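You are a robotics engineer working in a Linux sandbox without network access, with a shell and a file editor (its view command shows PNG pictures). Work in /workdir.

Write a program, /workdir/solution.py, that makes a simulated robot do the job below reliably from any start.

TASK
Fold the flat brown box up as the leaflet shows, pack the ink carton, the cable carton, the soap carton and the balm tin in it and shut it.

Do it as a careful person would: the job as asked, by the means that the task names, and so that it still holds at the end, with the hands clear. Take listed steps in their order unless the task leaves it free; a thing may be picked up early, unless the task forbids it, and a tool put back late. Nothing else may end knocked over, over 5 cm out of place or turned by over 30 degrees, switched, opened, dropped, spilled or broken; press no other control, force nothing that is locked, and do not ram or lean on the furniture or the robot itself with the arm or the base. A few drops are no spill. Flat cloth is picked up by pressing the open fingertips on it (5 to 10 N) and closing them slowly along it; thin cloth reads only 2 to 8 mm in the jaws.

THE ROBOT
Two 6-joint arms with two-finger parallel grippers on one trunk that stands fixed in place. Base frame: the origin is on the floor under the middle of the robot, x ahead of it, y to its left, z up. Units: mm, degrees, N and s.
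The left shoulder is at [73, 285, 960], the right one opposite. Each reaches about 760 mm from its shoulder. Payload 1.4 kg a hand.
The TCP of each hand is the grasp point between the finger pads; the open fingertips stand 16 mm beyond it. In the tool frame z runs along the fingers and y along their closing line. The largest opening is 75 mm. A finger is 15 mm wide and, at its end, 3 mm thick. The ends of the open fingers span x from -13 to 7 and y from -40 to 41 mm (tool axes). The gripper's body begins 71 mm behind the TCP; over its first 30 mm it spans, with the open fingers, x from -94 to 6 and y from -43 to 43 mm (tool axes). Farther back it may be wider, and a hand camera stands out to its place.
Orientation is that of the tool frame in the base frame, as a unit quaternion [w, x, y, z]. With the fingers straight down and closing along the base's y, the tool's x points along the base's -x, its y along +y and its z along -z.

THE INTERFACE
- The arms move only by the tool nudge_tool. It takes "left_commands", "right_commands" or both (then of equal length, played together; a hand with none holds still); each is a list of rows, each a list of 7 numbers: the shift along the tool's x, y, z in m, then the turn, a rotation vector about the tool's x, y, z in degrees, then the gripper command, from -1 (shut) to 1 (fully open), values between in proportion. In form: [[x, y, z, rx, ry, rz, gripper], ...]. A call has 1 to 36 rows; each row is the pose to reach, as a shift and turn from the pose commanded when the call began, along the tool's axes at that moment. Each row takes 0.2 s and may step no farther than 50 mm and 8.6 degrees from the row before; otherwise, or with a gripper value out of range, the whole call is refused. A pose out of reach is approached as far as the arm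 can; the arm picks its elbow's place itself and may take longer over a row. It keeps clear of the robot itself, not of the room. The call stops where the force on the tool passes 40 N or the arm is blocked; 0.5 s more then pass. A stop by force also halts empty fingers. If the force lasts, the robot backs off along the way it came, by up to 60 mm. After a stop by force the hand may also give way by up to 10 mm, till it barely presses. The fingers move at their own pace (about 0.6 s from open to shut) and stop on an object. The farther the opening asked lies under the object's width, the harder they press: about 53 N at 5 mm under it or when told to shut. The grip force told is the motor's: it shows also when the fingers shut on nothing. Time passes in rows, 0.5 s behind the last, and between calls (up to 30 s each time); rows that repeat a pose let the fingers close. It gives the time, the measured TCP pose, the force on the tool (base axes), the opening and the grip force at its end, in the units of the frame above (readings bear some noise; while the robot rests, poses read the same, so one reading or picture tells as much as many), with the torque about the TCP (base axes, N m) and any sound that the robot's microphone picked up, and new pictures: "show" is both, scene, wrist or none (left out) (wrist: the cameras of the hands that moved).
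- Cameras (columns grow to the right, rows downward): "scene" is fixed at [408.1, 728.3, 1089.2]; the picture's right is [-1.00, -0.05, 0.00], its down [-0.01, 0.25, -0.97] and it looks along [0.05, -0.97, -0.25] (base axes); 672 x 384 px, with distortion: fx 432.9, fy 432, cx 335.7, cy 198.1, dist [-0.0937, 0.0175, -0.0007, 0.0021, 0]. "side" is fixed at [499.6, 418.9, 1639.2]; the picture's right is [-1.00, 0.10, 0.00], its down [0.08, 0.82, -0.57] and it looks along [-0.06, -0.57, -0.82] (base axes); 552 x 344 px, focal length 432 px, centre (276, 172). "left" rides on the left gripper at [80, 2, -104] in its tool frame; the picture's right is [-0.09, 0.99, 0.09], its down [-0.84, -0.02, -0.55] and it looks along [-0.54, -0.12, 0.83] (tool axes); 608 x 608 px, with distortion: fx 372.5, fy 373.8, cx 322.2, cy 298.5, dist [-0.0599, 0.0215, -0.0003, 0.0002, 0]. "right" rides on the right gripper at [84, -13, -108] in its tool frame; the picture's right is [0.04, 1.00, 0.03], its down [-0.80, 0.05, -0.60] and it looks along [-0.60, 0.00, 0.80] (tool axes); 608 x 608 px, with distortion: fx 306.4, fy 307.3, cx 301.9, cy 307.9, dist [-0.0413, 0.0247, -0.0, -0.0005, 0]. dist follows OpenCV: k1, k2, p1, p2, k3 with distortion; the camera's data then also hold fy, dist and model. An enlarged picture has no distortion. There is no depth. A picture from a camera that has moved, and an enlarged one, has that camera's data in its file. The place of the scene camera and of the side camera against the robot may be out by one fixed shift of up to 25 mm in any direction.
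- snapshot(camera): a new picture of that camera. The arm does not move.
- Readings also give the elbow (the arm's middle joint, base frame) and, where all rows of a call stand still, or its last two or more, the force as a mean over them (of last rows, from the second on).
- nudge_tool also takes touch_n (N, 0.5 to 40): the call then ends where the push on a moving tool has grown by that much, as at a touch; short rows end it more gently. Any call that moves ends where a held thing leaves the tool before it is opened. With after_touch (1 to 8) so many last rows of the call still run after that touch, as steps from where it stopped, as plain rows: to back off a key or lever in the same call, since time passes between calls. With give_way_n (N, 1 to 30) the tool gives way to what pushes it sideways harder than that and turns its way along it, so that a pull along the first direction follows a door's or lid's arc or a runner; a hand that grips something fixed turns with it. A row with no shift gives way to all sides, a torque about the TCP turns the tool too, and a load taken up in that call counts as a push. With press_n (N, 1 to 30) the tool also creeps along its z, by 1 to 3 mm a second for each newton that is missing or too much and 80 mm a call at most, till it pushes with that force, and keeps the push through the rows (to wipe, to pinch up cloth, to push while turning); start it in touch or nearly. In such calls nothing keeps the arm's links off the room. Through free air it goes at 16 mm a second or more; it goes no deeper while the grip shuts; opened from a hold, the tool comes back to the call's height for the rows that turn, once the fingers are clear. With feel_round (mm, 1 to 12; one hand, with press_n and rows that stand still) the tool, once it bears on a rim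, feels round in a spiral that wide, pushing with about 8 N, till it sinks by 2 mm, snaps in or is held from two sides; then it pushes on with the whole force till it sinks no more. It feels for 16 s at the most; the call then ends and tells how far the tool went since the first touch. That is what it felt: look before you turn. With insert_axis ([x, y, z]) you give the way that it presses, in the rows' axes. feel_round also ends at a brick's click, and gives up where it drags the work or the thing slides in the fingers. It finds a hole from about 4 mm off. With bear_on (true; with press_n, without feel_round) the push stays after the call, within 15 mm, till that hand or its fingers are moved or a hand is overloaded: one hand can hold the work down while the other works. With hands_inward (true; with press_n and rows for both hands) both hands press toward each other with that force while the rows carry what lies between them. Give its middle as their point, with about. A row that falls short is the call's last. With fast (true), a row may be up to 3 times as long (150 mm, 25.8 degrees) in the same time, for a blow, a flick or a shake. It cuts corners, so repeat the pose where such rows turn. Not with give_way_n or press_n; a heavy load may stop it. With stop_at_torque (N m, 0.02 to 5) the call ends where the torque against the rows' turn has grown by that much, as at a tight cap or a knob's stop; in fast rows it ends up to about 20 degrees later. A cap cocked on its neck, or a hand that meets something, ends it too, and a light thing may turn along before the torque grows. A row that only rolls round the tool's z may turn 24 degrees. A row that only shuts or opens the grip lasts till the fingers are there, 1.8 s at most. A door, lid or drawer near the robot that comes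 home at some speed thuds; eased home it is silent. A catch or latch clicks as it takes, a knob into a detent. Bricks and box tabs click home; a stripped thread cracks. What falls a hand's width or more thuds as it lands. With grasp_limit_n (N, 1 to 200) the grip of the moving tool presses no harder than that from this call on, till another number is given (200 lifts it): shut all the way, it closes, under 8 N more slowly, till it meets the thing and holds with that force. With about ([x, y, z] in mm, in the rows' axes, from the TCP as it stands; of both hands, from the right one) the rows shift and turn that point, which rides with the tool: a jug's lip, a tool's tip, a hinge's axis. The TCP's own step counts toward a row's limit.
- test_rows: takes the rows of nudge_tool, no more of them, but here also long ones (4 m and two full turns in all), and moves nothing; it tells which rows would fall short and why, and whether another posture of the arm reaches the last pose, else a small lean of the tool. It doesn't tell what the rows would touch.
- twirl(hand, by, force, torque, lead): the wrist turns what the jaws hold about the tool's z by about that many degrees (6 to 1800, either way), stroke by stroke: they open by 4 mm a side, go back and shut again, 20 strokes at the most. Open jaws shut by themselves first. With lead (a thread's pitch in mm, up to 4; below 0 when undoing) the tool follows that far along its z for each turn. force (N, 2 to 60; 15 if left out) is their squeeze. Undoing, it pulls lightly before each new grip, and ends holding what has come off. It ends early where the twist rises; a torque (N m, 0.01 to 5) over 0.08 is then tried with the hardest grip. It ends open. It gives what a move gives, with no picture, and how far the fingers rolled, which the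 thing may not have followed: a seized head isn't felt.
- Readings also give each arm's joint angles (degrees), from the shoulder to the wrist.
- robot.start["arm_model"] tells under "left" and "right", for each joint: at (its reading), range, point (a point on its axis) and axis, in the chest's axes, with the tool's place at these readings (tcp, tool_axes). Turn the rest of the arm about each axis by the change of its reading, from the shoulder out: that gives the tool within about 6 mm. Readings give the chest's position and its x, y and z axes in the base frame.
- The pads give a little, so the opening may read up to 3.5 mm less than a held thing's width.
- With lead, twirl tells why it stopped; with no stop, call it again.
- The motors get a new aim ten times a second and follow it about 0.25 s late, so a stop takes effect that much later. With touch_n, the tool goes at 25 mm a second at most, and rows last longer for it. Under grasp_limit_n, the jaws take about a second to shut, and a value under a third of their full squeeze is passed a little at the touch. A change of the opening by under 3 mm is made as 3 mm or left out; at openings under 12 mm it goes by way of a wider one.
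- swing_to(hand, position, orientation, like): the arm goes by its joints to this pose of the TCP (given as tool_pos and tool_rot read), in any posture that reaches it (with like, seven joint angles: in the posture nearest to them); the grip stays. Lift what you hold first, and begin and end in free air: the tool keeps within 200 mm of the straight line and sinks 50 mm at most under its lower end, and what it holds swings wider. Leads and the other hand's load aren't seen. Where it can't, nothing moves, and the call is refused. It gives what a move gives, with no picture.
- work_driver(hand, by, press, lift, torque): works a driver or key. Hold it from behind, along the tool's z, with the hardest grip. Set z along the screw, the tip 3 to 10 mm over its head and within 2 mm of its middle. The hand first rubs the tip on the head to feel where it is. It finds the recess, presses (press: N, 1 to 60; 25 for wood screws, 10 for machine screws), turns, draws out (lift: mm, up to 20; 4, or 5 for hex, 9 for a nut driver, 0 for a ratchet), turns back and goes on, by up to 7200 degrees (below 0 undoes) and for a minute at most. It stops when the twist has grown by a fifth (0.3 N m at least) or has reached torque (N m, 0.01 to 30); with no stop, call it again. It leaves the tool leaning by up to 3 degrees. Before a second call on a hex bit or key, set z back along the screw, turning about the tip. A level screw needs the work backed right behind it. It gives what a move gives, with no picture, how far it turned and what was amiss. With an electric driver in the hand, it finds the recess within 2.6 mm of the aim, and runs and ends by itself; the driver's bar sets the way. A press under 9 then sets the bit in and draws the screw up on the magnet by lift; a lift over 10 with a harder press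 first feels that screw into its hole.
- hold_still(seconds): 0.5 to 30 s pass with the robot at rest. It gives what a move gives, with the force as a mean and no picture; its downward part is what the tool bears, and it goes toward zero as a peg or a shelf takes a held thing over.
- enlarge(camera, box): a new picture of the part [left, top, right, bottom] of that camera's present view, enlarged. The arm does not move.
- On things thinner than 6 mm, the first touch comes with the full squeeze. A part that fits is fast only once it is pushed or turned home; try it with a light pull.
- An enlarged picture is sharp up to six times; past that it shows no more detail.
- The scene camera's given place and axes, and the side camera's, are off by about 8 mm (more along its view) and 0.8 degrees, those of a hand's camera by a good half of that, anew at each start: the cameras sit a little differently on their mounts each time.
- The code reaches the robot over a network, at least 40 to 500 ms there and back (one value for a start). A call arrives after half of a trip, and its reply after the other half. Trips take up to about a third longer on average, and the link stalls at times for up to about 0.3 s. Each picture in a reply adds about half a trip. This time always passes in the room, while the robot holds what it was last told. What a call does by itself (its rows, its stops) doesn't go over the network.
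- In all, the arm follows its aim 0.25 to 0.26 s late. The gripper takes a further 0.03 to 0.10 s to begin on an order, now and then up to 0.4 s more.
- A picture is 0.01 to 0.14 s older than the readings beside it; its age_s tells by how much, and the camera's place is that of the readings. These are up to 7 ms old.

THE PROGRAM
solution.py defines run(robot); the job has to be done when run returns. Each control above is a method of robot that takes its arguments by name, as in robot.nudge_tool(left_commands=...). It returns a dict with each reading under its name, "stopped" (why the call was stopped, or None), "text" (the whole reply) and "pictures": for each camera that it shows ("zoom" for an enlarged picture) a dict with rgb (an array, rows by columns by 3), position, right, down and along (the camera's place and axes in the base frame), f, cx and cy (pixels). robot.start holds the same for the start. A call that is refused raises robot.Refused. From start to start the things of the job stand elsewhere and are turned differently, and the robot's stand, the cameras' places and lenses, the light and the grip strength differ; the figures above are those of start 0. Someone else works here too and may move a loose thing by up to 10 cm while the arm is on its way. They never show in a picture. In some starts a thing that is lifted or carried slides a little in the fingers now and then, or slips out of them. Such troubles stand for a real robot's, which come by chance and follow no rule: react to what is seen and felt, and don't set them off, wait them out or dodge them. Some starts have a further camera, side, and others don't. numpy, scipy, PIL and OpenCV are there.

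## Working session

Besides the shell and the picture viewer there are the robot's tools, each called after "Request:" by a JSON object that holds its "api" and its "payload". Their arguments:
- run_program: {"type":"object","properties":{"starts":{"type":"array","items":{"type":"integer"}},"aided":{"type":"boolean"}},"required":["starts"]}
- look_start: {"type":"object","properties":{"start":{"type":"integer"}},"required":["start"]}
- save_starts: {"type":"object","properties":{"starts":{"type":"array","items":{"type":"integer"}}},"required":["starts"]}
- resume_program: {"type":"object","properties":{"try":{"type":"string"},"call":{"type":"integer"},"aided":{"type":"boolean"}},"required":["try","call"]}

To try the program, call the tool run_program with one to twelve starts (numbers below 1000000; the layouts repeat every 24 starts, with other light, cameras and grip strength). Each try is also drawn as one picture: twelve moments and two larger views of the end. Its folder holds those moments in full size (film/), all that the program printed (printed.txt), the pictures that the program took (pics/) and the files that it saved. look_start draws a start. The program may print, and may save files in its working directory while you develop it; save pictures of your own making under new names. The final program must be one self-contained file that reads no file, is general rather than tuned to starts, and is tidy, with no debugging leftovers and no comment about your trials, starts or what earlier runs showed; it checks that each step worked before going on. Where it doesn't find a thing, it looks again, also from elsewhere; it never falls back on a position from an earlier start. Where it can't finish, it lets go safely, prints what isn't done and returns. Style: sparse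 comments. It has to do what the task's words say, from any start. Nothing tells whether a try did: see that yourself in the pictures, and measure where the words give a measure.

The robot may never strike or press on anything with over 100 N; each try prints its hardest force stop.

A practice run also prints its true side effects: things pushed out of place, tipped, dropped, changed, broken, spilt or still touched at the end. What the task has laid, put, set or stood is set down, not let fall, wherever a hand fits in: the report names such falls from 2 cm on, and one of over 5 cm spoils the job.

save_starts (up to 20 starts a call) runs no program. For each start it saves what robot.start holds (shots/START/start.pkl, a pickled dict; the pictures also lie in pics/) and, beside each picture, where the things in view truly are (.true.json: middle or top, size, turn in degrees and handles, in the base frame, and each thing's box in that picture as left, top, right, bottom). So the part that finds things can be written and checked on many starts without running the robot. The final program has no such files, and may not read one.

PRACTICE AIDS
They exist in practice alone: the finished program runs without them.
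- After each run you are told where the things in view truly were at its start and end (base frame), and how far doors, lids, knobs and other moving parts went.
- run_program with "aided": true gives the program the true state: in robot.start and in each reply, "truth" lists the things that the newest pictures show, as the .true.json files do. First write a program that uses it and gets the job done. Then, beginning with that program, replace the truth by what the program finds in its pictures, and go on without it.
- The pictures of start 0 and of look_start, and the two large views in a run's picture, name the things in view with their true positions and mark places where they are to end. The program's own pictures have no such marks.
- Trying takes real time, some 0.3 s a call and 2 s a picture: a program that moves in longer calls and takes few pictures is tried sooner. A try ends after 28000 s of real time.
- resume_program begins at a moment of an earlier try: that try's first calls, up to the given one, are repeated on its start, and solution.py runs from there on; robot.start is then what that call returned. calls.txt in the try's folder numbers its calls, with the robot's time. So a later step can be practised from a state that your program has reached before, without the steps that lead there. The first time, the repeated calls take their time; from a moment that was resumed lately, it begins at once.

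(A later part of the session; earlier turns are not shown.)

```bash
cd /workdir && cat src/d_fold.py
```

```text
# ---------------------------------------------------------------- folding

ACROSS = aim(-Z, -X)
TABLE_GUESS = 740
FLEX = 6.0
REST = 0.57
HEM = 13
# Fingertip x, distance from the middle, z, then heading, pitch and lean of the hand.
LOOKOUTS = [(410, 280, 930, 0, 0, 0), (300, 300, 950, 0, -10, 0), (290, 165, 910, 130, -35, -40),
            (280, 195, 950, 35, 0, 0), (330, 190, 870, -40, -30, 40), (430, 110, 870, -30, 0, 15),
            (340, 150, 880, 30, -10, 10), (420, 160, 860, 120, 20, 10)]
FAR_LOOKOUT = (480, 270, 930, 0, 35, 0)
OVERVIEW = (330, 190, 900, -40, -30, 40)


def hand(side, heading=0, lean=0, pitch=0):
    """Fingers down and closing across the box; then the camera turned, and the top tipped, to the arm's side and the front."""
    return turn((pitch, lean * side, 0)) @ turn(Z * heading * side) @ ACROSS


class Flap:
    """Poses for working a panel with the outer finger of an open hand."""

    def __init__(self, box, arm, crease, out, width, R, lift):
        self.box, self.arm, self.crease, self.out, self.width, self.R = box, arm, vec(*crease, 0), out, width, R
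        self.lift, self.level = lift, 0

    def finger(self, x, z, inward=0, up=0, lean=8, gap=50):
        return self.box.at(self.crease + x * self.out + (z + self.level) * Z, turn(np.cross(Z, self.out) * lean) @ self.R,
                           gap, up * Z - inward * self.out, self.R.T @ self.out * gap / 2 - X * np.clip(40 * self.R[2, 0], -5, 5))

    def at_edge(self, a, along, lower=0, lean=8):
        return self.finger(self.width * cos(a), self.width * sin(a) - lower,
                           self.lift * (along * cos(a) + sin(a)), self.lift * (cos(a) - along * sin(a)), lean)

    def on_face(self, a, effort=1.2, inset=12):
        r, force = self.width - inset, effort * self.lift
        return self.finger(r * cos(a) + 1.5 * sin(a), r * sin(a) + 1.5 * (1 - cos(a)), force * sin(a), force * cos(a), 25)


class Folder:
    def __init__(self, body):
        self.body, self.move, self.other = body, body.move, body.other
        self.box, self.table, self.goods, self.rounds, self.loose = None, None, {}, [], []

    def above(self, arm, pose):
        """A pose over `pose` from which the arm can travel."""
        rise, home = max(0, 900 - pose.p[2]), unit((60, -300 * arm.side, pose.p[2]) - pose.p)
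        return max((pose.but(rise * Z + back * home, push=(0, 0, 0)) for back in (0, 30, 60, 90, -40)),
                   key=lambda over: min(arm.margin(over), 5))

    def rise(self, *arms):
        low = {arm: self.above(arm, arm.goal) for arm in arms if arm.goal.p[2] < 855}
        if low:
            self.move(low)

    def look_from(self, lookouts, shift=0):
        views = []
        self.rise(*self.body.arms)
        for x, y, z, heading, pitch, lean in lookouts:
            with contextlib.suppress(Missed):
                self.body.travel({arm: Pose(vec(x, -y * arm.side, z) + shift, turn(Z * heading * arm.side) @ turn(-Y * pitch) @
                                            turn(X * lean * arm.side) @ aim(-Z, Y)) for arm in self.body.arms}, rest=1)
            views += self.body.look(*self.body.arms)
        return views

    def survey(self):
        """Finds the blank and calibrates both arms on it."""
        views, earlier = self.look_from(LOOKOUTS), self.rounds
        if self.box:
            guesses = [self.box]
        else:
            for arm in self.body.arms:
                balance(arm, [view for view in views if view.arm is arm], TABLE_GUESS)
            best, *others = guess_box(views, Box((0, 0, TABLE_GUESS)), range(-180, 180, 3))
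            guesses = best, next(box for box in others if box.R[:, 0] @ best.R[:, 0] < 0)
        fits = max((sight_blank(views, guess, (45, 28, 14, 7, 3)) for guess in guesses),
                   key=lambda fits: sum(fit.found.sum() for _, fit in fits))
        for radii in ((25, 12, 6, 3), (8, 4, 3), None):
            if len(fits) < 3:
                raise Failed("the flat box was not found")
            self.rounds = earlier + [[Sighting(*fit) for fit in fits]]
            self.box = calibrate(self.body.arms, self.rounds)
            for view in views:
                view.locate()
            fits = radii and sight_blank(views, self.box, radii)
        return views

    def locate(self, *creases):
        """Looks where the box lies now and how its panels stand; those of `creases` may be far from what is expected."""
        def fit(box):
            spread = Box((25, 25, 0, 0, 0, 10, *np.where(box.state[6:] == 0, 1, 8)))
            box = fit_box(views, box, spread, (30, 14, 7, 3))
            for name in creases * 2:
                box, spread[name] = scan_crease(views, box, name), 8
            return fit_box(views, box, spread, (10, 5, 3))

        views = self.look_from([OVERVIEW], np.clip(self.box.p - (400, 0, 0), (-30, -60, 0), (40, 60, 0)))
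        shapes = [self.box] + [self.box.folded(back=42, lid=min(37, self.box["lid"]))] * int(self.box["back"] > 60)
        box = max(map(fit, shapes), key=lambda box: box.support)
        for more in ([], LOOKOUTS[:2]):
            if box.support < 0.65:
                views += self.look_from(more)
                guesses = [guess_box(views, shape, shape.state[5] + np.arange(-48, 49, 4))[0] for shape in shapes]
                box = max(box, *map(fit, guesses), key=lambda box: box.support)
        if box.support < 0.45:
            raise Failed("the box was not found again")
        box.state[6:] *= abs(box.state[6:]) > 5
        self.box = box
        return views

    def retreat(self):
        """Stops pushing, lets go, draws the fingers back and lifts both hands."""
        arms = self.body.arms
        with contextlib.suppress(Missed):
            self.move({arm: arm.now for arm in arms}, 80)
        with contextlib.suppress(Missed):
            self.move({arm: arm.goal.but(gap=min(OPEN, arm.gap + 20 * (arm.gap > 1))) for arm in arms}, rest=1)
        clear = {arm: arm.goal.but(-45 * arm.goal.R[:, 2]) for arm in arms}
        with contextlib.suppress(Missed):
            self.move({arm: clear[arm] if arm.margin(clear[arm]) > 2 else arm.goal for arm in arms}, 80, grasp_limit_n=200)
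        self.rise(*arms)

    @contextlib.contextmanager
    def recovering(self):
        try:
            yield
        except Missed:
            self.retreat()
            self.locate(*self.loose)

    def attempt(self, step, *details, remedy=lambda: None):
        for count in range(4):
            with self.recovering() if count < 3 else contextlib.nullcontext():
                if count:
                    remedy()
                return step(*details)

    def hop(self, goals, height=75, **options):
        """Up, over and down to each goal."""
        paths = {}
        for arm, goal in goals.items():
            a, b = (pose.but(Z * max(0, self.box.p[2] + height - pose.p[2]), push=(0, 0, 0)) for pose in (arm.goal, goal))
            paths[arm] = [a, a.towards(b, 0.5).but(R=arm.between(a, b, 0.5).R), b, goal]
        self.move(paths, **options)

    def touch(self, arm, pose):
        """Sets the hand down on what lies at about `pose`; gives how much higher it was met."""
        for depth in (6, 10, 14):
            self.move({arm: pose.but(-depth * Z)}, 30)
            if arm.load[2] < -5:
                break
        return arm.now.p[2] - arm.load[2] / FLEX - pose.p[2]

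    def pin(self, arm, x, y, R, force=22):
        pose = self.box.at((x * arm.side, y, CARD), R)
        self.hop({arm: pose.but(9 * Z)})
        self.move({arm: [pose, pose.but(push=-force * Z)]}, 40)

    def aside(self, arm):
        return self.box.at((190 * arm.side, 0, 90), turn(Y * 15 * arm.side) @ ACROSS)

    def drag(self, target):
        """Slides the blank towards `target` under the fingertips of both hands, set wide apart so that it turns with them."""
        box, table, swing = self.box, self.table, wrap(target.state[5] - self.box.state[5])
        part = 1 / np.ceil(abs(swing) / 45 + 1e-6)
        steps = [box.towards(target, t) for t in np.linspace(0, part, 5)]
        card = cv2.erode(closed(table.fill(*box.outlines()), 8), disc(26))
        paths = {}
        for arm in self.body.arms:
            R, options = turn(X * 20 * arm.side) @ aim(-Z, Y), []
            wish = box.towards(target, part / 2)
            wish = wish.R.T @ (vec(420, wish.p[1] - 135 * arm.side, wish.p[2]) - wish.p)
            for spot in grid((-130, 131), (-160, 271), CARD, 10).reshape(-1, 3):
                points = np.array([step.p + step.R @ spot for step in steps])
                if card[table.index(points[0])] and table.inset(points).min() > 10:
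                    options.append((norm(spot - wish), points))
            if not options:
                raise Failed("the flat box cannot be slid")
            points = min(options, key=lambda option: option[0])[1]
            R = max((arm.stretch(Pose(p, R), 80).R for p in points), key=lambda R: R[2, 2])
            pulls = [np.zeros(3)] + [3 * (b - a) / (norm(b - a) + 0.5) for a, b in zip(points, points[1:])]
            paths[arm] = [Pose(p - Z, R, 0, pull - 5 * Z) for p, pull in zip(points, pulls)]
        self.rise(*paths)
        self.body.travel({arm: path[0].but(50 * Z, push=(0, 0, 0)) for arm, path in paths.items()})
        self.move({arm: path[0].but(8 * Z, push=(0, 0, 0)) for arm, path in paths.items()})
        self.move(paths, 60)
        self.move({arm: [arm.now, arm.now.but(50 * Z)] for arm in paths})
        self.box = steps[-1]
        self.locate()

    def prise(self, flap):
        """Lifts a flat panel by friction on its edge, till it stays off the table; the other hand is holding the card."""
        arm, holder, width = flap.arm, self.other(flap.arm), flap.width
        flap.level = max(-4, self.touch(arm, flap.finger(width + 8, 0)))
        braced = holder.goal.but(push=holder.goal.push + 1.8 * flap.lift * self.box.R @ flap.out)
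        for down, along in ((9, 3.6), (12, 4), (15, 4.4)):
            self.move({arm: [flap.finger(width + 7, 0, 0, -6), flap.finger(width, 0, 4, -7), flap.finger(width, 0, 5, -down),
                             flap.finger(width, 0, along * flap.lift, -down)], holder: braced}, 40)
            self.move({arm: [flap.at_edge(a, along) for a in (10, 20, 35)]}, 60, rest=5)
            if norm(arm.astray) < 25:
                break
            self.move({arm: [flap.finger(width + 9, 25), flap.finger(width + 9, 8)]}, 60)
        else:
            raise Missed("the finger slipped off the card's edge")
        self.move({arm: [flap.at_edge(28, 0).but(push=(0, 0, 0)), flap.finger(width + 10, 0.3 * width)]}, 80)

    def raise_up(self, flap):
        """Pushes a prised panel up till the finger lies against its face."""
        arm, width = flap.arm, flap.width
        low = max(2, 0.22 * width - 10)
        self.move({arm: flap.finger(width + 10, low, lean=10)}, 80)
        self.move({arm: [flap.finger(0.97 * width, low, 2.7 * flap.lift, lean=12), flap.at_edge(30, 2.1, 8, 16),
                         flap.at_edge(45, 1.2, 8, 22), flap.on_face(65)]}, 60, ease=False)

    def fold_side(self, arm):
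        s = arm.side
        flap = Flap(self.box, arm, (96.5 * s, 0), X * s, 50, ACROSS, 3.3)
        self.hop({arm: flap.finger(flap.width + 9, 10)})
        self.pin(self.other(arm), 25, 0, hand(-s, lean=22))
        if self.box["side", s] < 10:
            self.prise(flap)
        self.raise_up(flap)
        self.move({arm: [flap.on_face(a) for a in np.linspace(85, 165, 4)]}, 60, rest=15)
        self.move({arm: [flap.on_face(110, 0), flap.on_face(80, 0), flap.on_face(60, 0, 0)]}, 80)
        self.box["side", s], self.box["ear", s, -1], self.box["ear", s, 1] = 88, -33, -33
        self.locate(("side", s))
        if self.box["side", s] < 80:
            raise Missed("a side does not stay up")

    def on_ear(self, arm, end, angle, gap=0.0, z=30, box=None, spin=0):
        s = arm.side
        out = vec(-s * sin(angle), end * cos(angle), 0)
        R = np.c_[-out, np.cross(Z, out), -Z] @ turn(-Y * 8) @ turn(Z * spin)
        return (box or self.box).at(vec(96.5 * s, 63.3 * end, z) + (44 if spin else 26) * out, R, gap)

    def pinch(self, arm, force, least=1, most=5):
        """Shuts the jaws on card of about the expected thickness."""
        if not least < self.body.grip(arm, force) < most:
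            raise Missed("the jaws did not get the card")

    def straddle(self, arm, pose):
        self.hop({arm: pose})
        if arm.astray[2] > 6:
            raise Missed("a finger came down on the card's edge")

    def ear_range(self, arm, end, **how):
        """The least and the greatest angle from square on to which the wrist can turn an ear."""
        angles = [a for a in range(90, 159, 2) if a == 120 or
                  min(arm.margin(self.on_ear(arm, end, a, z=z, **how)) for z in (30, 75)) > 1.2]
        return angles[0], angles[-1]

    def twist_ear(self, arm, end, start, **how):
        pose = functools.partial(self.on_ear, arm, end, **how)
        low, top = self.ear_range(arm, end, **how)
        self.pinch(arm, 25)
        self.move({arm: [pose(a) for a in np.linspace(start, top, 9)]}, rest=15)
        self.move({arm: [pose(a) for a in np.linspace(top, low, 5)]})
        self.move({arm: [pose(low, 25), pose(low, 25, 70)]}, 80, grasp_limit_n=200)
        self.box["ear", arm.side, end] = REST * top

    def fold_ear(self, arm, end):
        """One finger sweeps the ear in from where it is splayed; then the jaws turn it well past square, in two grips if need be."""
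        s, pose = arm.side, functools.partial(self.on_ear, arm, end)
        self.pin(self.other(arm), *((42, -28, hand(-s, 0, 27, 12)) if end > 0 else (25, 0, hand(-s, 10, 20, -12))), 15)
        if self.box["ear", s, end] < 60:
            outside = pose(35).p + self.box.R @ (31 * s, -15 * end, 6)
            start = next((a for a in range(35, 55, 2) if arm.margin(pose(a).but(p=outside)) > 1.5), 55)
            self.straddle(arm, pose(start, OPEN).but(p=outside))
            self.move({arm: [pose(start, 32).but(self.box.R @ (11 * s, -4 * end, 6)), pose(start, 8)]}, 60)
            self.twist_ear(arm, end, start)
        if self.box["ear", s, end] < 88:
            start = max(96, self.ear_range(arm, end, spin=180)[0])
            self.straddle(arm, pose(start, np.clip(27 + 1.5 * (start - self.box["ear", s, end]), 45, OPEN), spin=180))
            self.twist_ear(arm, end, start, spin=180)
        self.hop({arm: self.aside(arm)})
        self.locate()

    def tip_forward(self, arm):
        """Tips the tray forward by a back ear, so that the table folds the front wall up."""
        def pose(tip, down=0):
            return self.on_ear(arm, 1, 88, 0, 25, self.box.tipped(tip)).but(push=-down * Z)

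        self.hop({arm: pose(0).but(gap=40), self.other(arm): self.aside(self.other(arm))})
        self.pinch(arm, 50)
        most = max(tip for tip in range(50, 69, 3) if tip == 50 or arm.margin(pose(tip)) > 4)
        self.move({arm: [pose(tip, 4) for tip in np.linspace(0, most, 5)]}, 60, rest=10)
        self.move({arm: [pose(tip) for tip in np.linspace(most, 0, 5)]}, 60)
        self.move({arm: [pose(0).but(gap=25), pose(0).but(50 * Z, gap=25)]}, 80, grasp_limit_n=200)
        self.box["front"] = 28
        self.locate("front")
        if self.box["front"] < 17:
            raise Missed("the front wall does not stay off the table")

    def raise_front(self, arm):
        s = arm.side
        flap = Flap(self.box, arm, (54 * s, -66.5), -Y, 104.4, hand(s, 90, 20), 2.4)
        _, y, z = self.box.spot("inner", 0, -174)
        entries = [flap.finger(-y - 58, z - 18, lean=lean) for lean in (20, 15, 10, 5)]
        self.hop({arm: max(entries, key=lambda pose: min(arm.margin(pose), 5))}, 130)
        self.pin(self.other(arm), 45, 33, hand(-s, 70, 22), 26)
        self.move({arm: [flap.finger(-y - 73, z - 18, 3.5, lean=22), flap.at_edge(50, 1.2, 14, 25), flap.on_face(65)]}, 60, ease=False)
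        over = [flap.finger(2 - 38 * sin(a), 52 + 38 * cos(a), max(1, 4.5 * cos(a)), -6 * sin(a), 25) for a in (25, 50, 80, 110)]
        self.move({arm: [flap.on_face(90), *over]}, 60, rest=10)
        self.move({arm: [flap.finger(-25, 70, lean=20), flap.finger(15, 85), flap.finger(50, 112)]}, 80)
        self.box = self.box.folded(front=48, top=54, inner=13)
        self.locate("front", "top")
        if self.box["front"] < 35 or self.box["top"] + self.box["inner"] < 45:
            raise Missed("the front wall did not bend over")

    def on_front(self, arm, y, z, pitch, gap, forward=0, down=0):
        """Jaws across the front wall, with the outer fingertip at y and z."""
        s = arm.side
        return self.box.at((54 * s, y, z), turn(X * pitch) @ hand(s, 90, 20), gap, (0, forward, -down), (4, s * gap / 2, 0))

    def roll_front(self, arm):
        """The outer finger stands the wall up, and the inner one rolls its other half down over the ears."""
        pose, wide = functools.partial(self.on_front, arm), 14 * (self.box["top"] + self.box["inner"] > 90)
        if self.box["front"] < 80:
            self.hop({arm: pose(-163, 55, 22, 50 + wide)}, 115)
            self.pin(self.other(arm), 45, 30, hand(-arm.side, 65, 25, -3), 26)
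            self.move({arm: [pose(-109, 48, 38, 50 + wide, 2.5, 1), pose(-78, 40, 42, 50 + wide, 3.5, 3),
                             pose(-69, 40, 35, 46 + wide, 3.5, 5), pose(-68, 40, 15, 43, 3, 6), pose(-68, 40, 0, 41, 3, 6),
                             pose(-70, 34, -7, 39, 2, 5), pose(-75, 27, -15, 35, 0, 2)]}, 60)
            self.move({arm: pose(-75, 27, -15, 16)}, 10, rest=3, grasp_limit_n=45)
        else:
            self.hop({arm: pose(-83, 22, 0, 40)})
        self.move({arm: pose(-68, 22, 0, 14)}, 40)
        self.box = self.box.folded(front=90, top=90, inner=90)
        self.lock_front(arm)

    def lock_front(self, arm):
        """Squeezes the wall while the other hand presses on it, so that the tabs drop into their slots."""
        pose, presser = functools.partial(self.on_front, arm), self.other(arm)
        top = self.box.at((45 * presser.side, -58, 54), hand(presser.side, 0, 22))
        self.move({presser: [presser.goal.but(4 * Z, push=(0, 0, 0)), self.box.at((62 * presser.side, 15, 68), hand(presser.side, 20, 30)),
                             top.but(12 * Z)]})
        for force in (22, 28, 34):
            self.move({presser: [top, top.but(push=-force * Z)]}, 40)
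            self.move({arm: pose(-63, 21, 0, 0)}, ease=False, rest=6, grasp_limit_n=50)
            self.move({arm: pose(-70, 22, 0, 15)}, rest=2)
            if self.body.clicks:
                break
        self.move({presser: top.but(push=-32 * Z)}, 40)
        self.move({arm: [pose(-83, 22, 0, 40), pose(-83, 75, 0, 40)]}, grasp_limit_n=200)
        self.move({presser: [top, top.but(25 * Z)]}, 60)
        if not self.body.clicks:
            raise Missed("the front wall's tabs did not click home")

    def straighten(self, arm, place):
        """Slides the tray back to `place` by a side."""
        def pose(gap, z=32):
            return self.box.at((96.5 * arm.side, 0, z), hand(arm.side, pitch=15), gap)

        self.hop({arm: pose(50)})
        self.pinch(arm, 40)
        self.box.state[[0, 1, 5]] = place.state[[0, 1, 5]]
        self.move({arm: pose(0)}, 60)
        self.move({arm: [pose(30), pose(30, 75)]}, 80, grasp_limit_n=200)
        self.locate()

    @staticmethod
    def handle(box, arm, gap=0.0, z=30):
        return box.at((55 * arm.side, -63.1, z), hand(arm.side, 90, 40), gap)

    def hold(self, arm, x):
        """Takes the box by its front wall and sets it straight, `x` ahead of the robot."""
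        self.hop({arm: self.handle(self.box, arm, 45)})
        self.pinch(arm, 40, 6, 13)
        self.box.state[[0, 1, 5]] = x, np.clip(self.box.p[1], -10, 20), -90
        self.move({arm: self.handle(self.box, arm)}, 60)

    def let_go(self, arm):
        self.move({arm: arm.goal.but(gap=40, push=(0, 0, 0))}, grasp_limit_n=200)
        self.hop({arm: self.handle(self.box, arm, 40, 75).but(150 * arm.side * self.box.R[:, 0])})

    def raise_lid(self, arm):
        s, holder = arm.side, self.other(arm)

        def under(box, force=2.2, out=0, depth=None):
            R, p = box.frames()["lid"]
            depth = 8 + 30 * max(R[2, 2], 0) if depth is None else depth
            return arm.stretch(Pose(p + R @ ((100 + out) * s, 185, -depth), self.box.R @ hand(s, 0, 52), 0, force * R[:, 2]))

        tipped = self.box.tipped(13)
        self.hop({arm: under(tipped, 0, 70, 0)})
        self.move({holder: self.handle(tipped, holder)}, 60)
        self.move({arm: [under(tipped, 0, 40, 25), under(tipped, 0)]}, 80)
        self.move({arm: under(self.box.folded(back=25)), holder: self.handle(self.box, holder).but(push=-8 * Z)}, 60)
        self.move({arm: [under(self.box.folded(back=a, lid=b)) for a, b in ((45, 10), (60, 15))]}, 80)
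        self.move({arm: [under(self.box.folded(back=a, lid=b), 2.2, -15) for a, b in ((75, 22), (90, 30))]}, 80, rest=15)
        self.move({arm: [under(self.box.folded(back=60, lid=15), 0), under(self.box.folded(back=50, lid=10), 0, 70)]}, 80)
        self.box = self.box.folded(back=44, lid=10)

    @staticmethod
    def on_wing(box, arm, angle, gap=0.0, back=0):
        s = arm.side
        return box.on_lid((s * (92 + 27 * cos(angle)), -27 * sin(angle), 72), turn(-Z * s * angle) @ hand(s, 90, 50),
                          gap, point=back * Z)

    def stand_lid(self, arm):
        """Pulls the lid upright by a wing, and keeps hold of it."""
        wing, upright = ("wing", arm.side), self.box.folded(back=68, lid=22)
        if self.box[wing] > 40:
            self.take_wing(arm)
            self.move({arm: self.on_wing(upright, arm, upright[wing])}, 60)
        else:
            _, y, z = self.box.spot("lid", 0, 224)
            upright[wing] = 4
            last = self.on_wing(upright, arm, 4, 8)
            first = last.but(upright.R @ (0, y - 96, z - 154), gap=OPEN)
            self.hop({arm: first.but(-60 * first.R[:, 2])}, 130)
            self.move({arm: [first, first.towards(last, 0.6).but(gap=60), last]}, 80)
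            self.pinch(arm, 50)
        self.box = upright

    def take_wing(self, arm):
        angle = self.box["wing", arm.side]
        self.hop({arm: self.on_wing(self.box, arm, angle, 50, 60)}, 200)
        self.move({arm: [self.on_wing(self.box, arm, angle, gap) for gap in (50, 8)]}, 80)
        self.pinch(arm, 50)

    def leave_wing(self, arm):
        self.move({arm: [self.on_wing(self.box, arm, self.box["wing", arm.side], 24, back) for back in (0, 55)]}, 80)

    @staticmethod
    def astride(box, arm, x=66, y=-3, gap=HEM, force=0, z=64):
        """Jaws round the lid, from its side."""
        return box.on_lid((x * arm.side, y, z), hand(arm.side, 90, 68), gap, -X * force * arm.side)

    def clamp_lid(self, arm):
        """Takes a stiff hold of the lid, across its flat wing."""
        self.hop({arm: self.astride(self.box, arm, 155, -12, OPEN)}, 110)
        self.move({arm: [self.astride(self.box, arm, 76, y, gap) for y, gap in ((-12, OPEN), (-12, 34), (0, 8))]}, 80)
        self.box["wing", arm.side] = 4
        self.pinch(arm, 50)

    def slip_to_wing(self, arm):
        self.move({arm: [self.astride(self.box, arm, x, 0, 20) for x in (76, 108)] + [self.on_wing(self.box, arm, 4, 14)]}, 80)
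        self.pinch(arm, 50)

    def turn_wing(self, arm, angle, rest=0):
        angles = np.linspace(self.box["wing", arm.side], angle, 10)
        self.move({arm: [self.on_wing(self.box, arm, a) for a in angles]}, rest=rest)
        self.box["wing", arm.side] = angle

    def hem(self, arm, gap, y=-4):
        """Slides the jaws over the lid and its half-folded wing and closes them to `gap`; tells whether they hold both."""
        box, holder = self.box, self.other(arm)
        self.move({arm: [self.on_wing(box, arm, 25, 40, 75), self.astride(box, arm, 135, y, 44)]})
        path = [self.astride(box, arm, *step) for step in ((106, y, 44), (85, y - 1, 44, 5), (66, -5, 36, 3), (66, -4, 18))]
        self.move({arm: path, holder: [holder.goal.but(push=-pose.push) for pose in path]}, 50)
        self.move({arm: self.astride(box, arm, gap=gap)}, ease=False, rest=15)
        held = arm.squeeze > 0.7 and 3.8 < arm.gap < 16
        box["wing", arm.side] = 100 - gap / 2 if held else 62
        if not held:
            self.leave_hem(arm)
        return held

    def leave_hem(self, arm):
        self.move({arm: [self.astride(self.box, arm, x, y, OPEN) for x, y in ((66, -10), (92, -15), (150, -15))]}, 80)

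    def fold_wing(self, arm, gap):
        """Turns the held wing over till it rests half folded, then hems it."""
        for y in (-4, 0, -7):
            if self.box["wing", arm.side] < 85:
                self.turn_wing(arm, 122, 15)
                self.turn_wing(arm, 68)
            self.leave_wing(arm)
            if self.hem(arm, gap, y):
                return
            self.clamp_lid(arm)
            self.slip_to_wing(arm)
        raise Missed("a wing of the lid does not fold over")

    def fold_flap(self, arm):
        """Turns the flap over till it rests half folded, while the other hand leans the lid back to make room."""
        holder, box = self.other(arm), self.box

        def leaning(angle):
            return box.folded(back=box["back"] - max(0, angle - 56) / 2)

        def pose(angle, gap=0.0, back=14):
            return leaning(angle).on_lid((40 * arm.side, 0, 122), turn(X * angle) @ hand(arm.side, 90, 20), gap, point=back * Z)

        def twist(first, last, **options):
            angles = np.linspace(first, last, 6)
            self.move({arm: map(pose, angles), holder: [self.astride(leaning(angle), holder) for angle in angles]}, **options)

        angle = max(8, box["flap"])
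        self.move({holder: self.astride(leaning(angle), holder)}, 80)
        self.hop({arm: pose(angle, 60, 60)}, 230)
        self.move({arm: [pose(angle, 60), pose(angle, 8)]}, 80)
        self.pinch(arm, 50)
        twist(angle, 102, rest=12)
        twist(102, 56)
        self.move({arm: [pose(56, 30), pose(56, 30, 60)]}, 80)
        self.box["flap"] = 56

    def on_ridge(self, arm, lid, flap, inward=0):
        """Open jaws astride the lid's front edge: one fingertip on the lid, the other on the flap."""
        box = self.box.folded(back=89, lid=lid, flap=flap)
        rear, front = box.spot("lid", 0, 208, 0), box.spot("flap", 0, 265, 0)
        _, y, z = rear - front
        return box.at((rear + front) / 2, turn(X * atan(z, y)) @ hand(arm.side, 90, 30), np.hypot(y, z),
                      (0, inward, -2.3 - inward / 6), 5 * X)

    def on_lid(self, arm, lid, down):
        spot = self.box.folded(back=90, lid=lid).spot("lid", 0, 205, 0)
        return self.box.at(spot, turn(-X * 6) @ hand(arm.side, 90, 30), 50, -down * Z, (5, -25 * arm.side, 0))

    def lower_lid(self, arm):
        """Leads the lid down by its hemmed wing, till the other hand can keep it there."""
        presser = self.other(arm)
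        ridge = self.on_ridge(presser, 47, 58)
        over = ridge.but(42 * Z, R=self.on_ridge(presser, 54, 58).R, push=(0, 0, 0))
        self.move({presser: over.but(self.box.R @ (120 * presser.side, 30, 40))})
        for back, lid in ((78, 28), (85, 38), (87, 52)):
            self.box = self.box.folded(back=back, lid=lid)
            self.move({arm: self.astride(self.box, arm)}, 60, ease=lid > 50)
        self.move({presser: over})
        self.move({presser: [ridge, self.on_ridge(presser, 50, 58)]}, 60)
        self.move({arm: [self.astride(self.box, arm, *step) for step in
                         ((66, -8, 26), (76, -15, 50, 0, 72), (86, -21, 64, 0, 82), (140, -21, 64, 0, 86))]}, 60, grasp_limit_n=200)

    def shut(self, arm):
        """Tucks the flap in, against a finger behind the box, and presses the lid home."""
        stop, inward = self.other(arm), self.box.R[:, 1]
        behind = self.box.at((0, 75, 36), hand(stop.side, 90, 45, -10), point=5 * X)
        self.move({arm: self.on_ridge(arm, 60, 64, 1), stop: behind.but(self.box.R @ (140 * stop.side, 25, 50))}, 80)
        self.move({stop: [behind.but(25 * inward), behind]}, 80)
        for force in (5.4, 6, 6.7, 7.5, 8.5):
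            self.move({arm: self.on_ridge(arm, 63, 106, force), stop: behind.but(push=(0.5 - force) * inward)}, 40)
            if (arm.astray - stop.astray) @ inward > 11:
                break
        self.move({arm: self.on_ridge(arm, 69, 106, force)}, 40, ease=False)
        self.move({arm: self.on_ridge(arm, 75, 106, force - 0.5)}, 40)
        self.move({arm: [self.on_ridge(arm, 76, 102, 1), self.on_lid(arm, 78, 3)], stop: behind}, 40)
        for force in (3, 7, 12):
            self.move({arm: self.on_lid(arm, 90, force)}, 40)
            if arm.astray[2] < 0:
                break
        self.move({arm: arm.goal, stop: behind.but(20 * inward)}, rest=20)
        self.move({arm: self.on_lid(arm, 90, 0).but(20 * Z)}, 40)
        self.box = self.box.folded(back=88, lid=92, flap=80)
```

```bash
cd /workdir && cat src/b_arm.py && cat tools/b.sh tools/full.txt tools/t.py tools/f.sh
```

```text
# ---------------------------------------------------------------- arms

LOW = vec(-148, -88, 2, -88, 2, -118)
HIGH = vec(173, 118, 175, 88, 178, 118)
STIFFNESS = vec(320, 340, 340, 10, 10, 10)
STICTION = vec(0.08, 0.33, 0.2, 0.7, 0.45, 0.6)
PLAY = vec(0.14, 0.06, 0, 0, 0.04, 0.07)
TCP = vec(44, 0, 166.3)
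TIP = vec(0, 0, 16)
OPEN = 75.0
PLATFORM_X, PLATFORM_Z = 160, 845


def links(side, q):
    """Origin and axes of each link; the last is the TCP's."""
    p, R = vec(60, -300 * side, 960), turn(Z * side * q[0])
    out = [(p, R)]
    for shift, angle in (((20, 0, 0), q[1]), ((0, 0, 264), q[2]), ((-60, 0, 245), q[3])):
        p, R = p + R @ shift, R @ turn(Y * angle)
        out.append((p, R))
    p, R = p + R[:, 2] * 74, R @ turn(X * side * (q[4] - 90))
    out.append((p, R))
    R = R @ turn(Z * side * q[5])
    return out + [(p + R @ TCP, R)]


def solve(side, p, R):
    """Joint angles for a TCP pose, or None where it is too far."""
    wrist = p - R @ TCP - (60, -300 * side, 960)
    heading = atan(wrist[1], wrist[0])
    M = turn(-Z * heading) @ R
    lean = np.degrees(np.arcsin(np.clip(-M[1, 2], -1, 1)))
    pitch = atan(M[0, 2], M[2, 2]) % 360
    r, z = norm(wrist[:2]) - 20 - 74 * sin(pitch), wrist[2] - 74 * cos(pitch)
    fore = np.hypot(245, 60)
    c = (r * r + z * z - 264 ** 2 - fore ** 2) / (2 * 264 * fore)
    if abs(c) > 1:
        return None
    bend = np.degrees(np.arccos(c))
    shoulder = atan(r, z) - atan(fore * sin(bend), 264 + fore * cos(bend))
    elbow = bend + atan(60, 245)
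    return vec(side * heading, shoulder, elbow, pitch - shoulder - elbow, 90 + side * lean,
               side * atan(M[1, 0], M[1, 1]))


def tip_jacobian(side, q):
    frames = links(side, q)
    tip = frames[5][0] + frames[5][1] @ TIP
    axes = [R[:, k] * s for (_, R), k, s in zip(frames, (2, 1, 1, 1, 0, 2), (side, 1, 1, 1, side, side))]
    points = [p for p, _ in frames[:5]] + [frames[4][0]]
    return np.cross(axes, tip - np.array(points)).T / 1000


class Pose:
    """Where the fingertips are to be, how wide open, and the force they are to push with."""

    def __init__(self, p, R, gap=0.0, push=(0, 0, 0)):
        self.p, self.R, self.gap, self.push = vec(*p), R, gap, vec(*push)

    def but(self, shift=0, **changes):
        return Pose(**{**vars(self), "p": self.p + shift, **changes})

    def towards(self, other, t):
        return Pose(self.p + (other.p - self.p) * t, self.R @ turn(turn_vector(self.R.T @ other.R) * t),
                    self.gap + (other.gap - self.gap) * t, self.push + (other.push - self.push) * t)


def hand_parts(pose):
    """Fingers, body, motor and camera as convex sets of points."""
    g = pose.gap / 2
    finger = np.vstack([block((-6, 6), (g, g + 2.5), [0]), block((-50, 6), (g, g + 16), [-47]),
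                        block((-95, 6), (g, g + 24), (-68, -78))])
    wide = max(42, g + 24)
    parts = [finger, finger * (1, -1, 1), block((-95, 6), (-wide, wide), (-78, -102)),
             block((-76, -12), (-32, 32), (-102, -215)), block((-12, 102), (-22, 22), (-115, -150))]
    return [pose.p + part @ pose.R.T for part in parts]


HAND = np.vstack(hand_parts(Pose(TIP, np.eye(3), 50)) + [block((-76, -12), (-32, 32), (-130, -160, -190))])


class Arm:
    def __init__(self, name, side):
        self.name, self.side = name, side
        self.offsets, self.base, self.mount = np.zeros(6), np.zeros(3), np.zeros(6)
        self.lead, self.slack = np.zeros(6), np.zeros(6)
        self.gains = np.ones(3)
        self.q = self.goal = self.commanded = None
        self.adrift = False

    def read(self, reply):
        w, x, y, z = reply[self.name + "_tool_rot"]
        self.reading = vec(*reply[self.name + "_tool_pos"]), Rotation.from_quat([x, y, z, w]).as_matrix()
        q = np.delete(reply[self.name + "_joint angles"], 2)
        finer = solve(self.side, *self.reading)
        if finer is not None and abs(finer - q).max() < 1:
            q = finer
        if self.q is not None:
            self.slack = np.clip(self.slack + self.q - q, -PLAY, PLAY)
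        self.q = q
        self.gap, self.squeeze = reply[self.name + "_finger_gap"], reply[self.name + "_finger_force"]

    def pose_at(self, q, gap=0.0):
        p, R = links(self.side, q + self.offsets)[5]
        return Pose(p + R @ TIP + self.base, R, gap)

    @property
    def now(self):
        return self.pose_at(self.q + self.slack, self.gap)

    @property
    def astray(self):
        return self.now.p - self.goal.p

    @property
    def load(self):
        """The force that the fingertips exert, from how far the joints trail their command."""
        lag = solve(self.side, *self.commanded) - self.q - self.lead
        give = np.degrees(tip_jacobian(self.side, self.q) / STIFFNESS)
        return np.linalg.lstsq((give / (STICTION + 0.1)).T, lag / (STICTION + 0.1), rcond=None)[0]

    def joints(self, pose):
        q = solve(self.side, pose.p - pose.R @ TIP - self.base, pose.R)
        return None if q is None else q - self.offsets

    def margin(self, pose):
        """Room left to the nearest joint limit, to a stretched elbow and to the robot's platform."""
        q = self.joints(pose)
        if q is None:
            return -99
        p, R = links(self.side, q)[5]
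        x, _, z = (p + HAND @ R.T).T
        return min((q - LOW).min(), (HIGH - q).min(), (q[2] - 22) / 2, np.maximum(x - PLATFORM_X, z - PLATFORM_Z).min())

    def between(self, a, b, t):
        """The pose at which each joint has turned that part of its way from a to b."""
        first, last = self.joints(a), self.joints(b)
        if first is None or last is None:
            raise Missed(f"the {self.name} hand cannot reach {np.round(b.p)}")
        return self.pose_at(first + t * (last - first), a.towards(b, t).gap)

    def stretch(self, pose, rise=0):
        """`pose`, with the fingers pointed away from the shoulder as far as it takes to get there."""
        across = unit(np.cross(pose.p - (60, -300 * self.side, 0), Z))
        tilted = [pose.but(R=turn(across * pitch) @ pose.R) for pitch in range(0, 56, 5)]
        return max(tilted, key=lambda p: min(6, self.margin(p), self.margin(p.but(rise * Z))))

    def command_for(self, pose, before):
        """The TCP pose to ask for, so that the soft joints end at `pose` with its push."""
        q = self.joints(pose)
        self.lead = np.clip(self.lead + 1.5 * (q - self.joints(before)), -STICTION, STICTION)
        load = np.degrees(tip_jacobian(self.side, q).T @ pose.push / STIFFNESS)
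        return links(self.side, np.clip(q + self.lead + load, LOW + 0.7, HIGH - 0.7))[5]

    def rows(self, poses):
        p0, R0 = self.commanded
        out = []
        for pose in poses:
            last, step = Pose(*self.commanded), Pose(*self.command_for(pose, self.goal))
            step = last.towards(step, 1 / max(1, norm(step.p - last.p) / 48, norm(turn_vector(last.R.T @ step.R)) / 8))
            self.commanded = p, R = step.p, step.R
            self.goal = pose
            grip = np.clip(pose.gap / OPEN * 2 - 1, -1, 1)
            out.append([float(v) for v in (*R0.T @ (p - p0) / 1000, *turn_vector(R0.T @ R), grip)])
        return out

    def resync(self, reading):
        self.commanded = reading
        self.goal = self.pose_at(self.q, self.goal.gap if self.goal else self.gap)
        self.lead = np.zeros(6)


class Body:
    """Both arms, moved through fingertip poses."""

    def __init__(self, robot):
        self.robot, self.clicks = robot, 0
        self.arms = self.left, self.right = Arm("left", -1), Arm("right", 1)
        self.take(robot.start)
        for arm in self.arms:
            arm.resync(arm.reading)

    def take(self, reply):
        self.reply = reply
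        self.clicks += reply["text"].count("click")
        for arm in self.arms:
            arm.read(reply)

    def move(self, paths, speed=150, ease=True, rest=0, carrying=False, **options):
        """Takes each arm through its poses in step."""
        paths = {arm: [path] if isinstance(path, Pose) else list(path) for arm, path in paths.items()}
        legs = max(map(len, paths.values()))
        paths = {arm: [arm.goal] + path + path[-1:] * (legs - len(path)) for arm, path in paths.items()}
        lengths = [max(self.row_count(path[i], path[i + 1], speed) for path in paths.values()) for i in range(legs)]
        marks = np.r_[0, np.cumsum(lengths)]
        tail = [t for t in (0.9, 0.35, 0.08) if ease and t < marks[-1] - 0.2] + [0]
        ticks = np.linspace(0, marks[-1] - tail[0], int(np.ceil(marks[-1] - tail[0])) + 1)[1:]
        ticks = np.interp(np.r_[ticks, marks[-1] - vec(*tail[1:], *[0] * rest)], marks, range(legs + 1))
        rows = {}
        for arm, path in paths.items():
            rows[arm] = [path[i].towards(path[i + 1], t - i) for t in ticks for i in [min(int(t), legs - 1)]]
            if min(map(arm.margin, rows[arm])) < min(0.5, arm.margin(arm.goal) - 1):
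                raise Missed(f"the {arm.name} hand cannot reach {np.round(min(rows[arm], key=arm.margin).p)}")
        self.play(rows, carrying, options)

    def play(self, rows, carrying, options):
        """Sends the rows. Card that gives way in the jaws stops a call, which slackens both arms; then both go on."""
        stops, goals = 0, {arm: arm.goal for arm in self.arms}
        while any(rows.values()):
            still = {arm: arm.reading for arm in self.arms if all(norm(pose.p - arm.goal.p) < 1 for pose in rows.get(arm, []))}
            self.take(self.robot.nudge_tool(**{arm.name + "_commands": arm.rows(rows[arm][:36]) for arm in rows}, **options))
            stop = self.reply["stopped"] or "".join(re.findall(r"\w+ hand out of reach", self.reply["text"]))
            if not stop:
                rows = {arm: poses[36:] for arm, poses in rows.items()}
                continue
            done, count, stops = int(re.search(r"\d+|$", stop)[0] or 1) - 1, max(map(len, rows.values())), stops + 1
            for arm in self.arms if self.reply["stopped"] else rows:
                arm.resync(still.get(arm, arm.reading))
                arm.adrift = True
            rows = {arm: rows.get(arm, [goals[arm]] * count)[done:] for arm in self.arms}
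            if carrying or stops > 4 or "left the tool" not in stop:
                raise Missed(stop)

    def anchor(self, arm):
        """After a stop the commanded pose is only roughly known; a swing in free air makes it exact again."""
        if arm.adrift:
            p, R = arm.commanded
            x, y, z, w = Rotation.from_matrix(R).as_quat().tolist()
            with contextlib.suppress(self.robot.Refused):
                self.take(self.robot.swing_to(hand=arm.name, position=p.tolist(), orientation=[w, x, y, z],
                                              like=np.insert(arm.q, 2, 0).tolist()))
                arm.adrift = False

    @staticmethod
    def row_count(a, b, speed):
        swing = norm(turn_vector(a.R.T @ b.R)) / min(6.5, 2 + speed / 20) + norm(b.push - a.push) / 3
        return max(norm(b.p - a.p) / (0.2 * speed), swing, abs(b.gap - a.gap) / min(25, 0.4 * speed), 1e-3)

    def travel(self, goals, **options):
        """Goes to each goal by turning the joints evenly."""
        for arm in goals:
            self.anchor(arm)
        self.move({arm: [arm.between(arm.goal, goal, t / 8) for t in range(1, 9)] for arm, goal in goals.items()}, 200, **options)

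    def other(self, arm):
        return self.arms[arm.side < 0]

    def look(self, *arms):
        return [View(self.robot.snapshot(camera=arm.name)["pictures"][arm.name], arm, self.other(arm)) for arm in arms]

    def grip(self, arm, force):
        arm.goal = arm.goal.but(gap=0.0)
        self.move({arm: arm.goal}, grasp_limit_n=force)
        return arm.gap


#!/bin/bash
# tools/b.sh [run call] < tail   : builds solution.py (debug); with run+call embeds that saved state
cd /workdir; cat > /tmp/tail.py; cat src/[a-e]_*.py src/dbg.py /tmp/tail.py > solution.py
[ -n "$1" ] && python -c "
import base64,zlib;print('STATE=',base64.b64encode(zlib.compress(open('runs/$1/st_$2.pkl','rb').read())))" >> solution.py
python -m py_compile solution.py
def run(robot): debug(robot,whole,MARKS)
import sys; sys.path.insert(0,'/workdir/tools')
from plan import *
cx,cy=map(float,sys.argv[1:3])
j,b,l,r=load(2); j.box=Box((cx,cy,735,0,0,-90)); b.robot.quiet=False; b.look=lambda *a:[]
j.locate=lambda *a:j.look_from([OVERVIEW],np.clip(j.box.p - (400, 0, 0), (-30, -60, 0), (40, 60, 0)))
j.pinch=lambda a,f,*k:b.grip(a,f)
j.place=Box(j.box.state); j.make_tray(); 
if len(sys.argv)>3: j.open_lid(); j.close_lid()
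print(b.robot.t)
#!/bin/bash
# tools/f.sh prefix starts... : events
p=$1; shift; for s in "$@"; do echo "== $s"; grep -E '^## (>|EXC|MISS|PRINT|.* end )' /workdir/runs/${p}_start$s/out.txt | grep -v -E 'roll_front.*(left the tool|click)' | sed -E "s/S[LR](8[7-9]|90)\?? //g; s/e[FB][LR](8[6-9]|90)\?? //g; s/stopped in row [0-9]+ //; s/; the command.*//; s/the held thing //; s/row [0-9]+ \(//; s/Not done.*//" | cut -c4-${C:-130} | tail -${N:-9}; done
```

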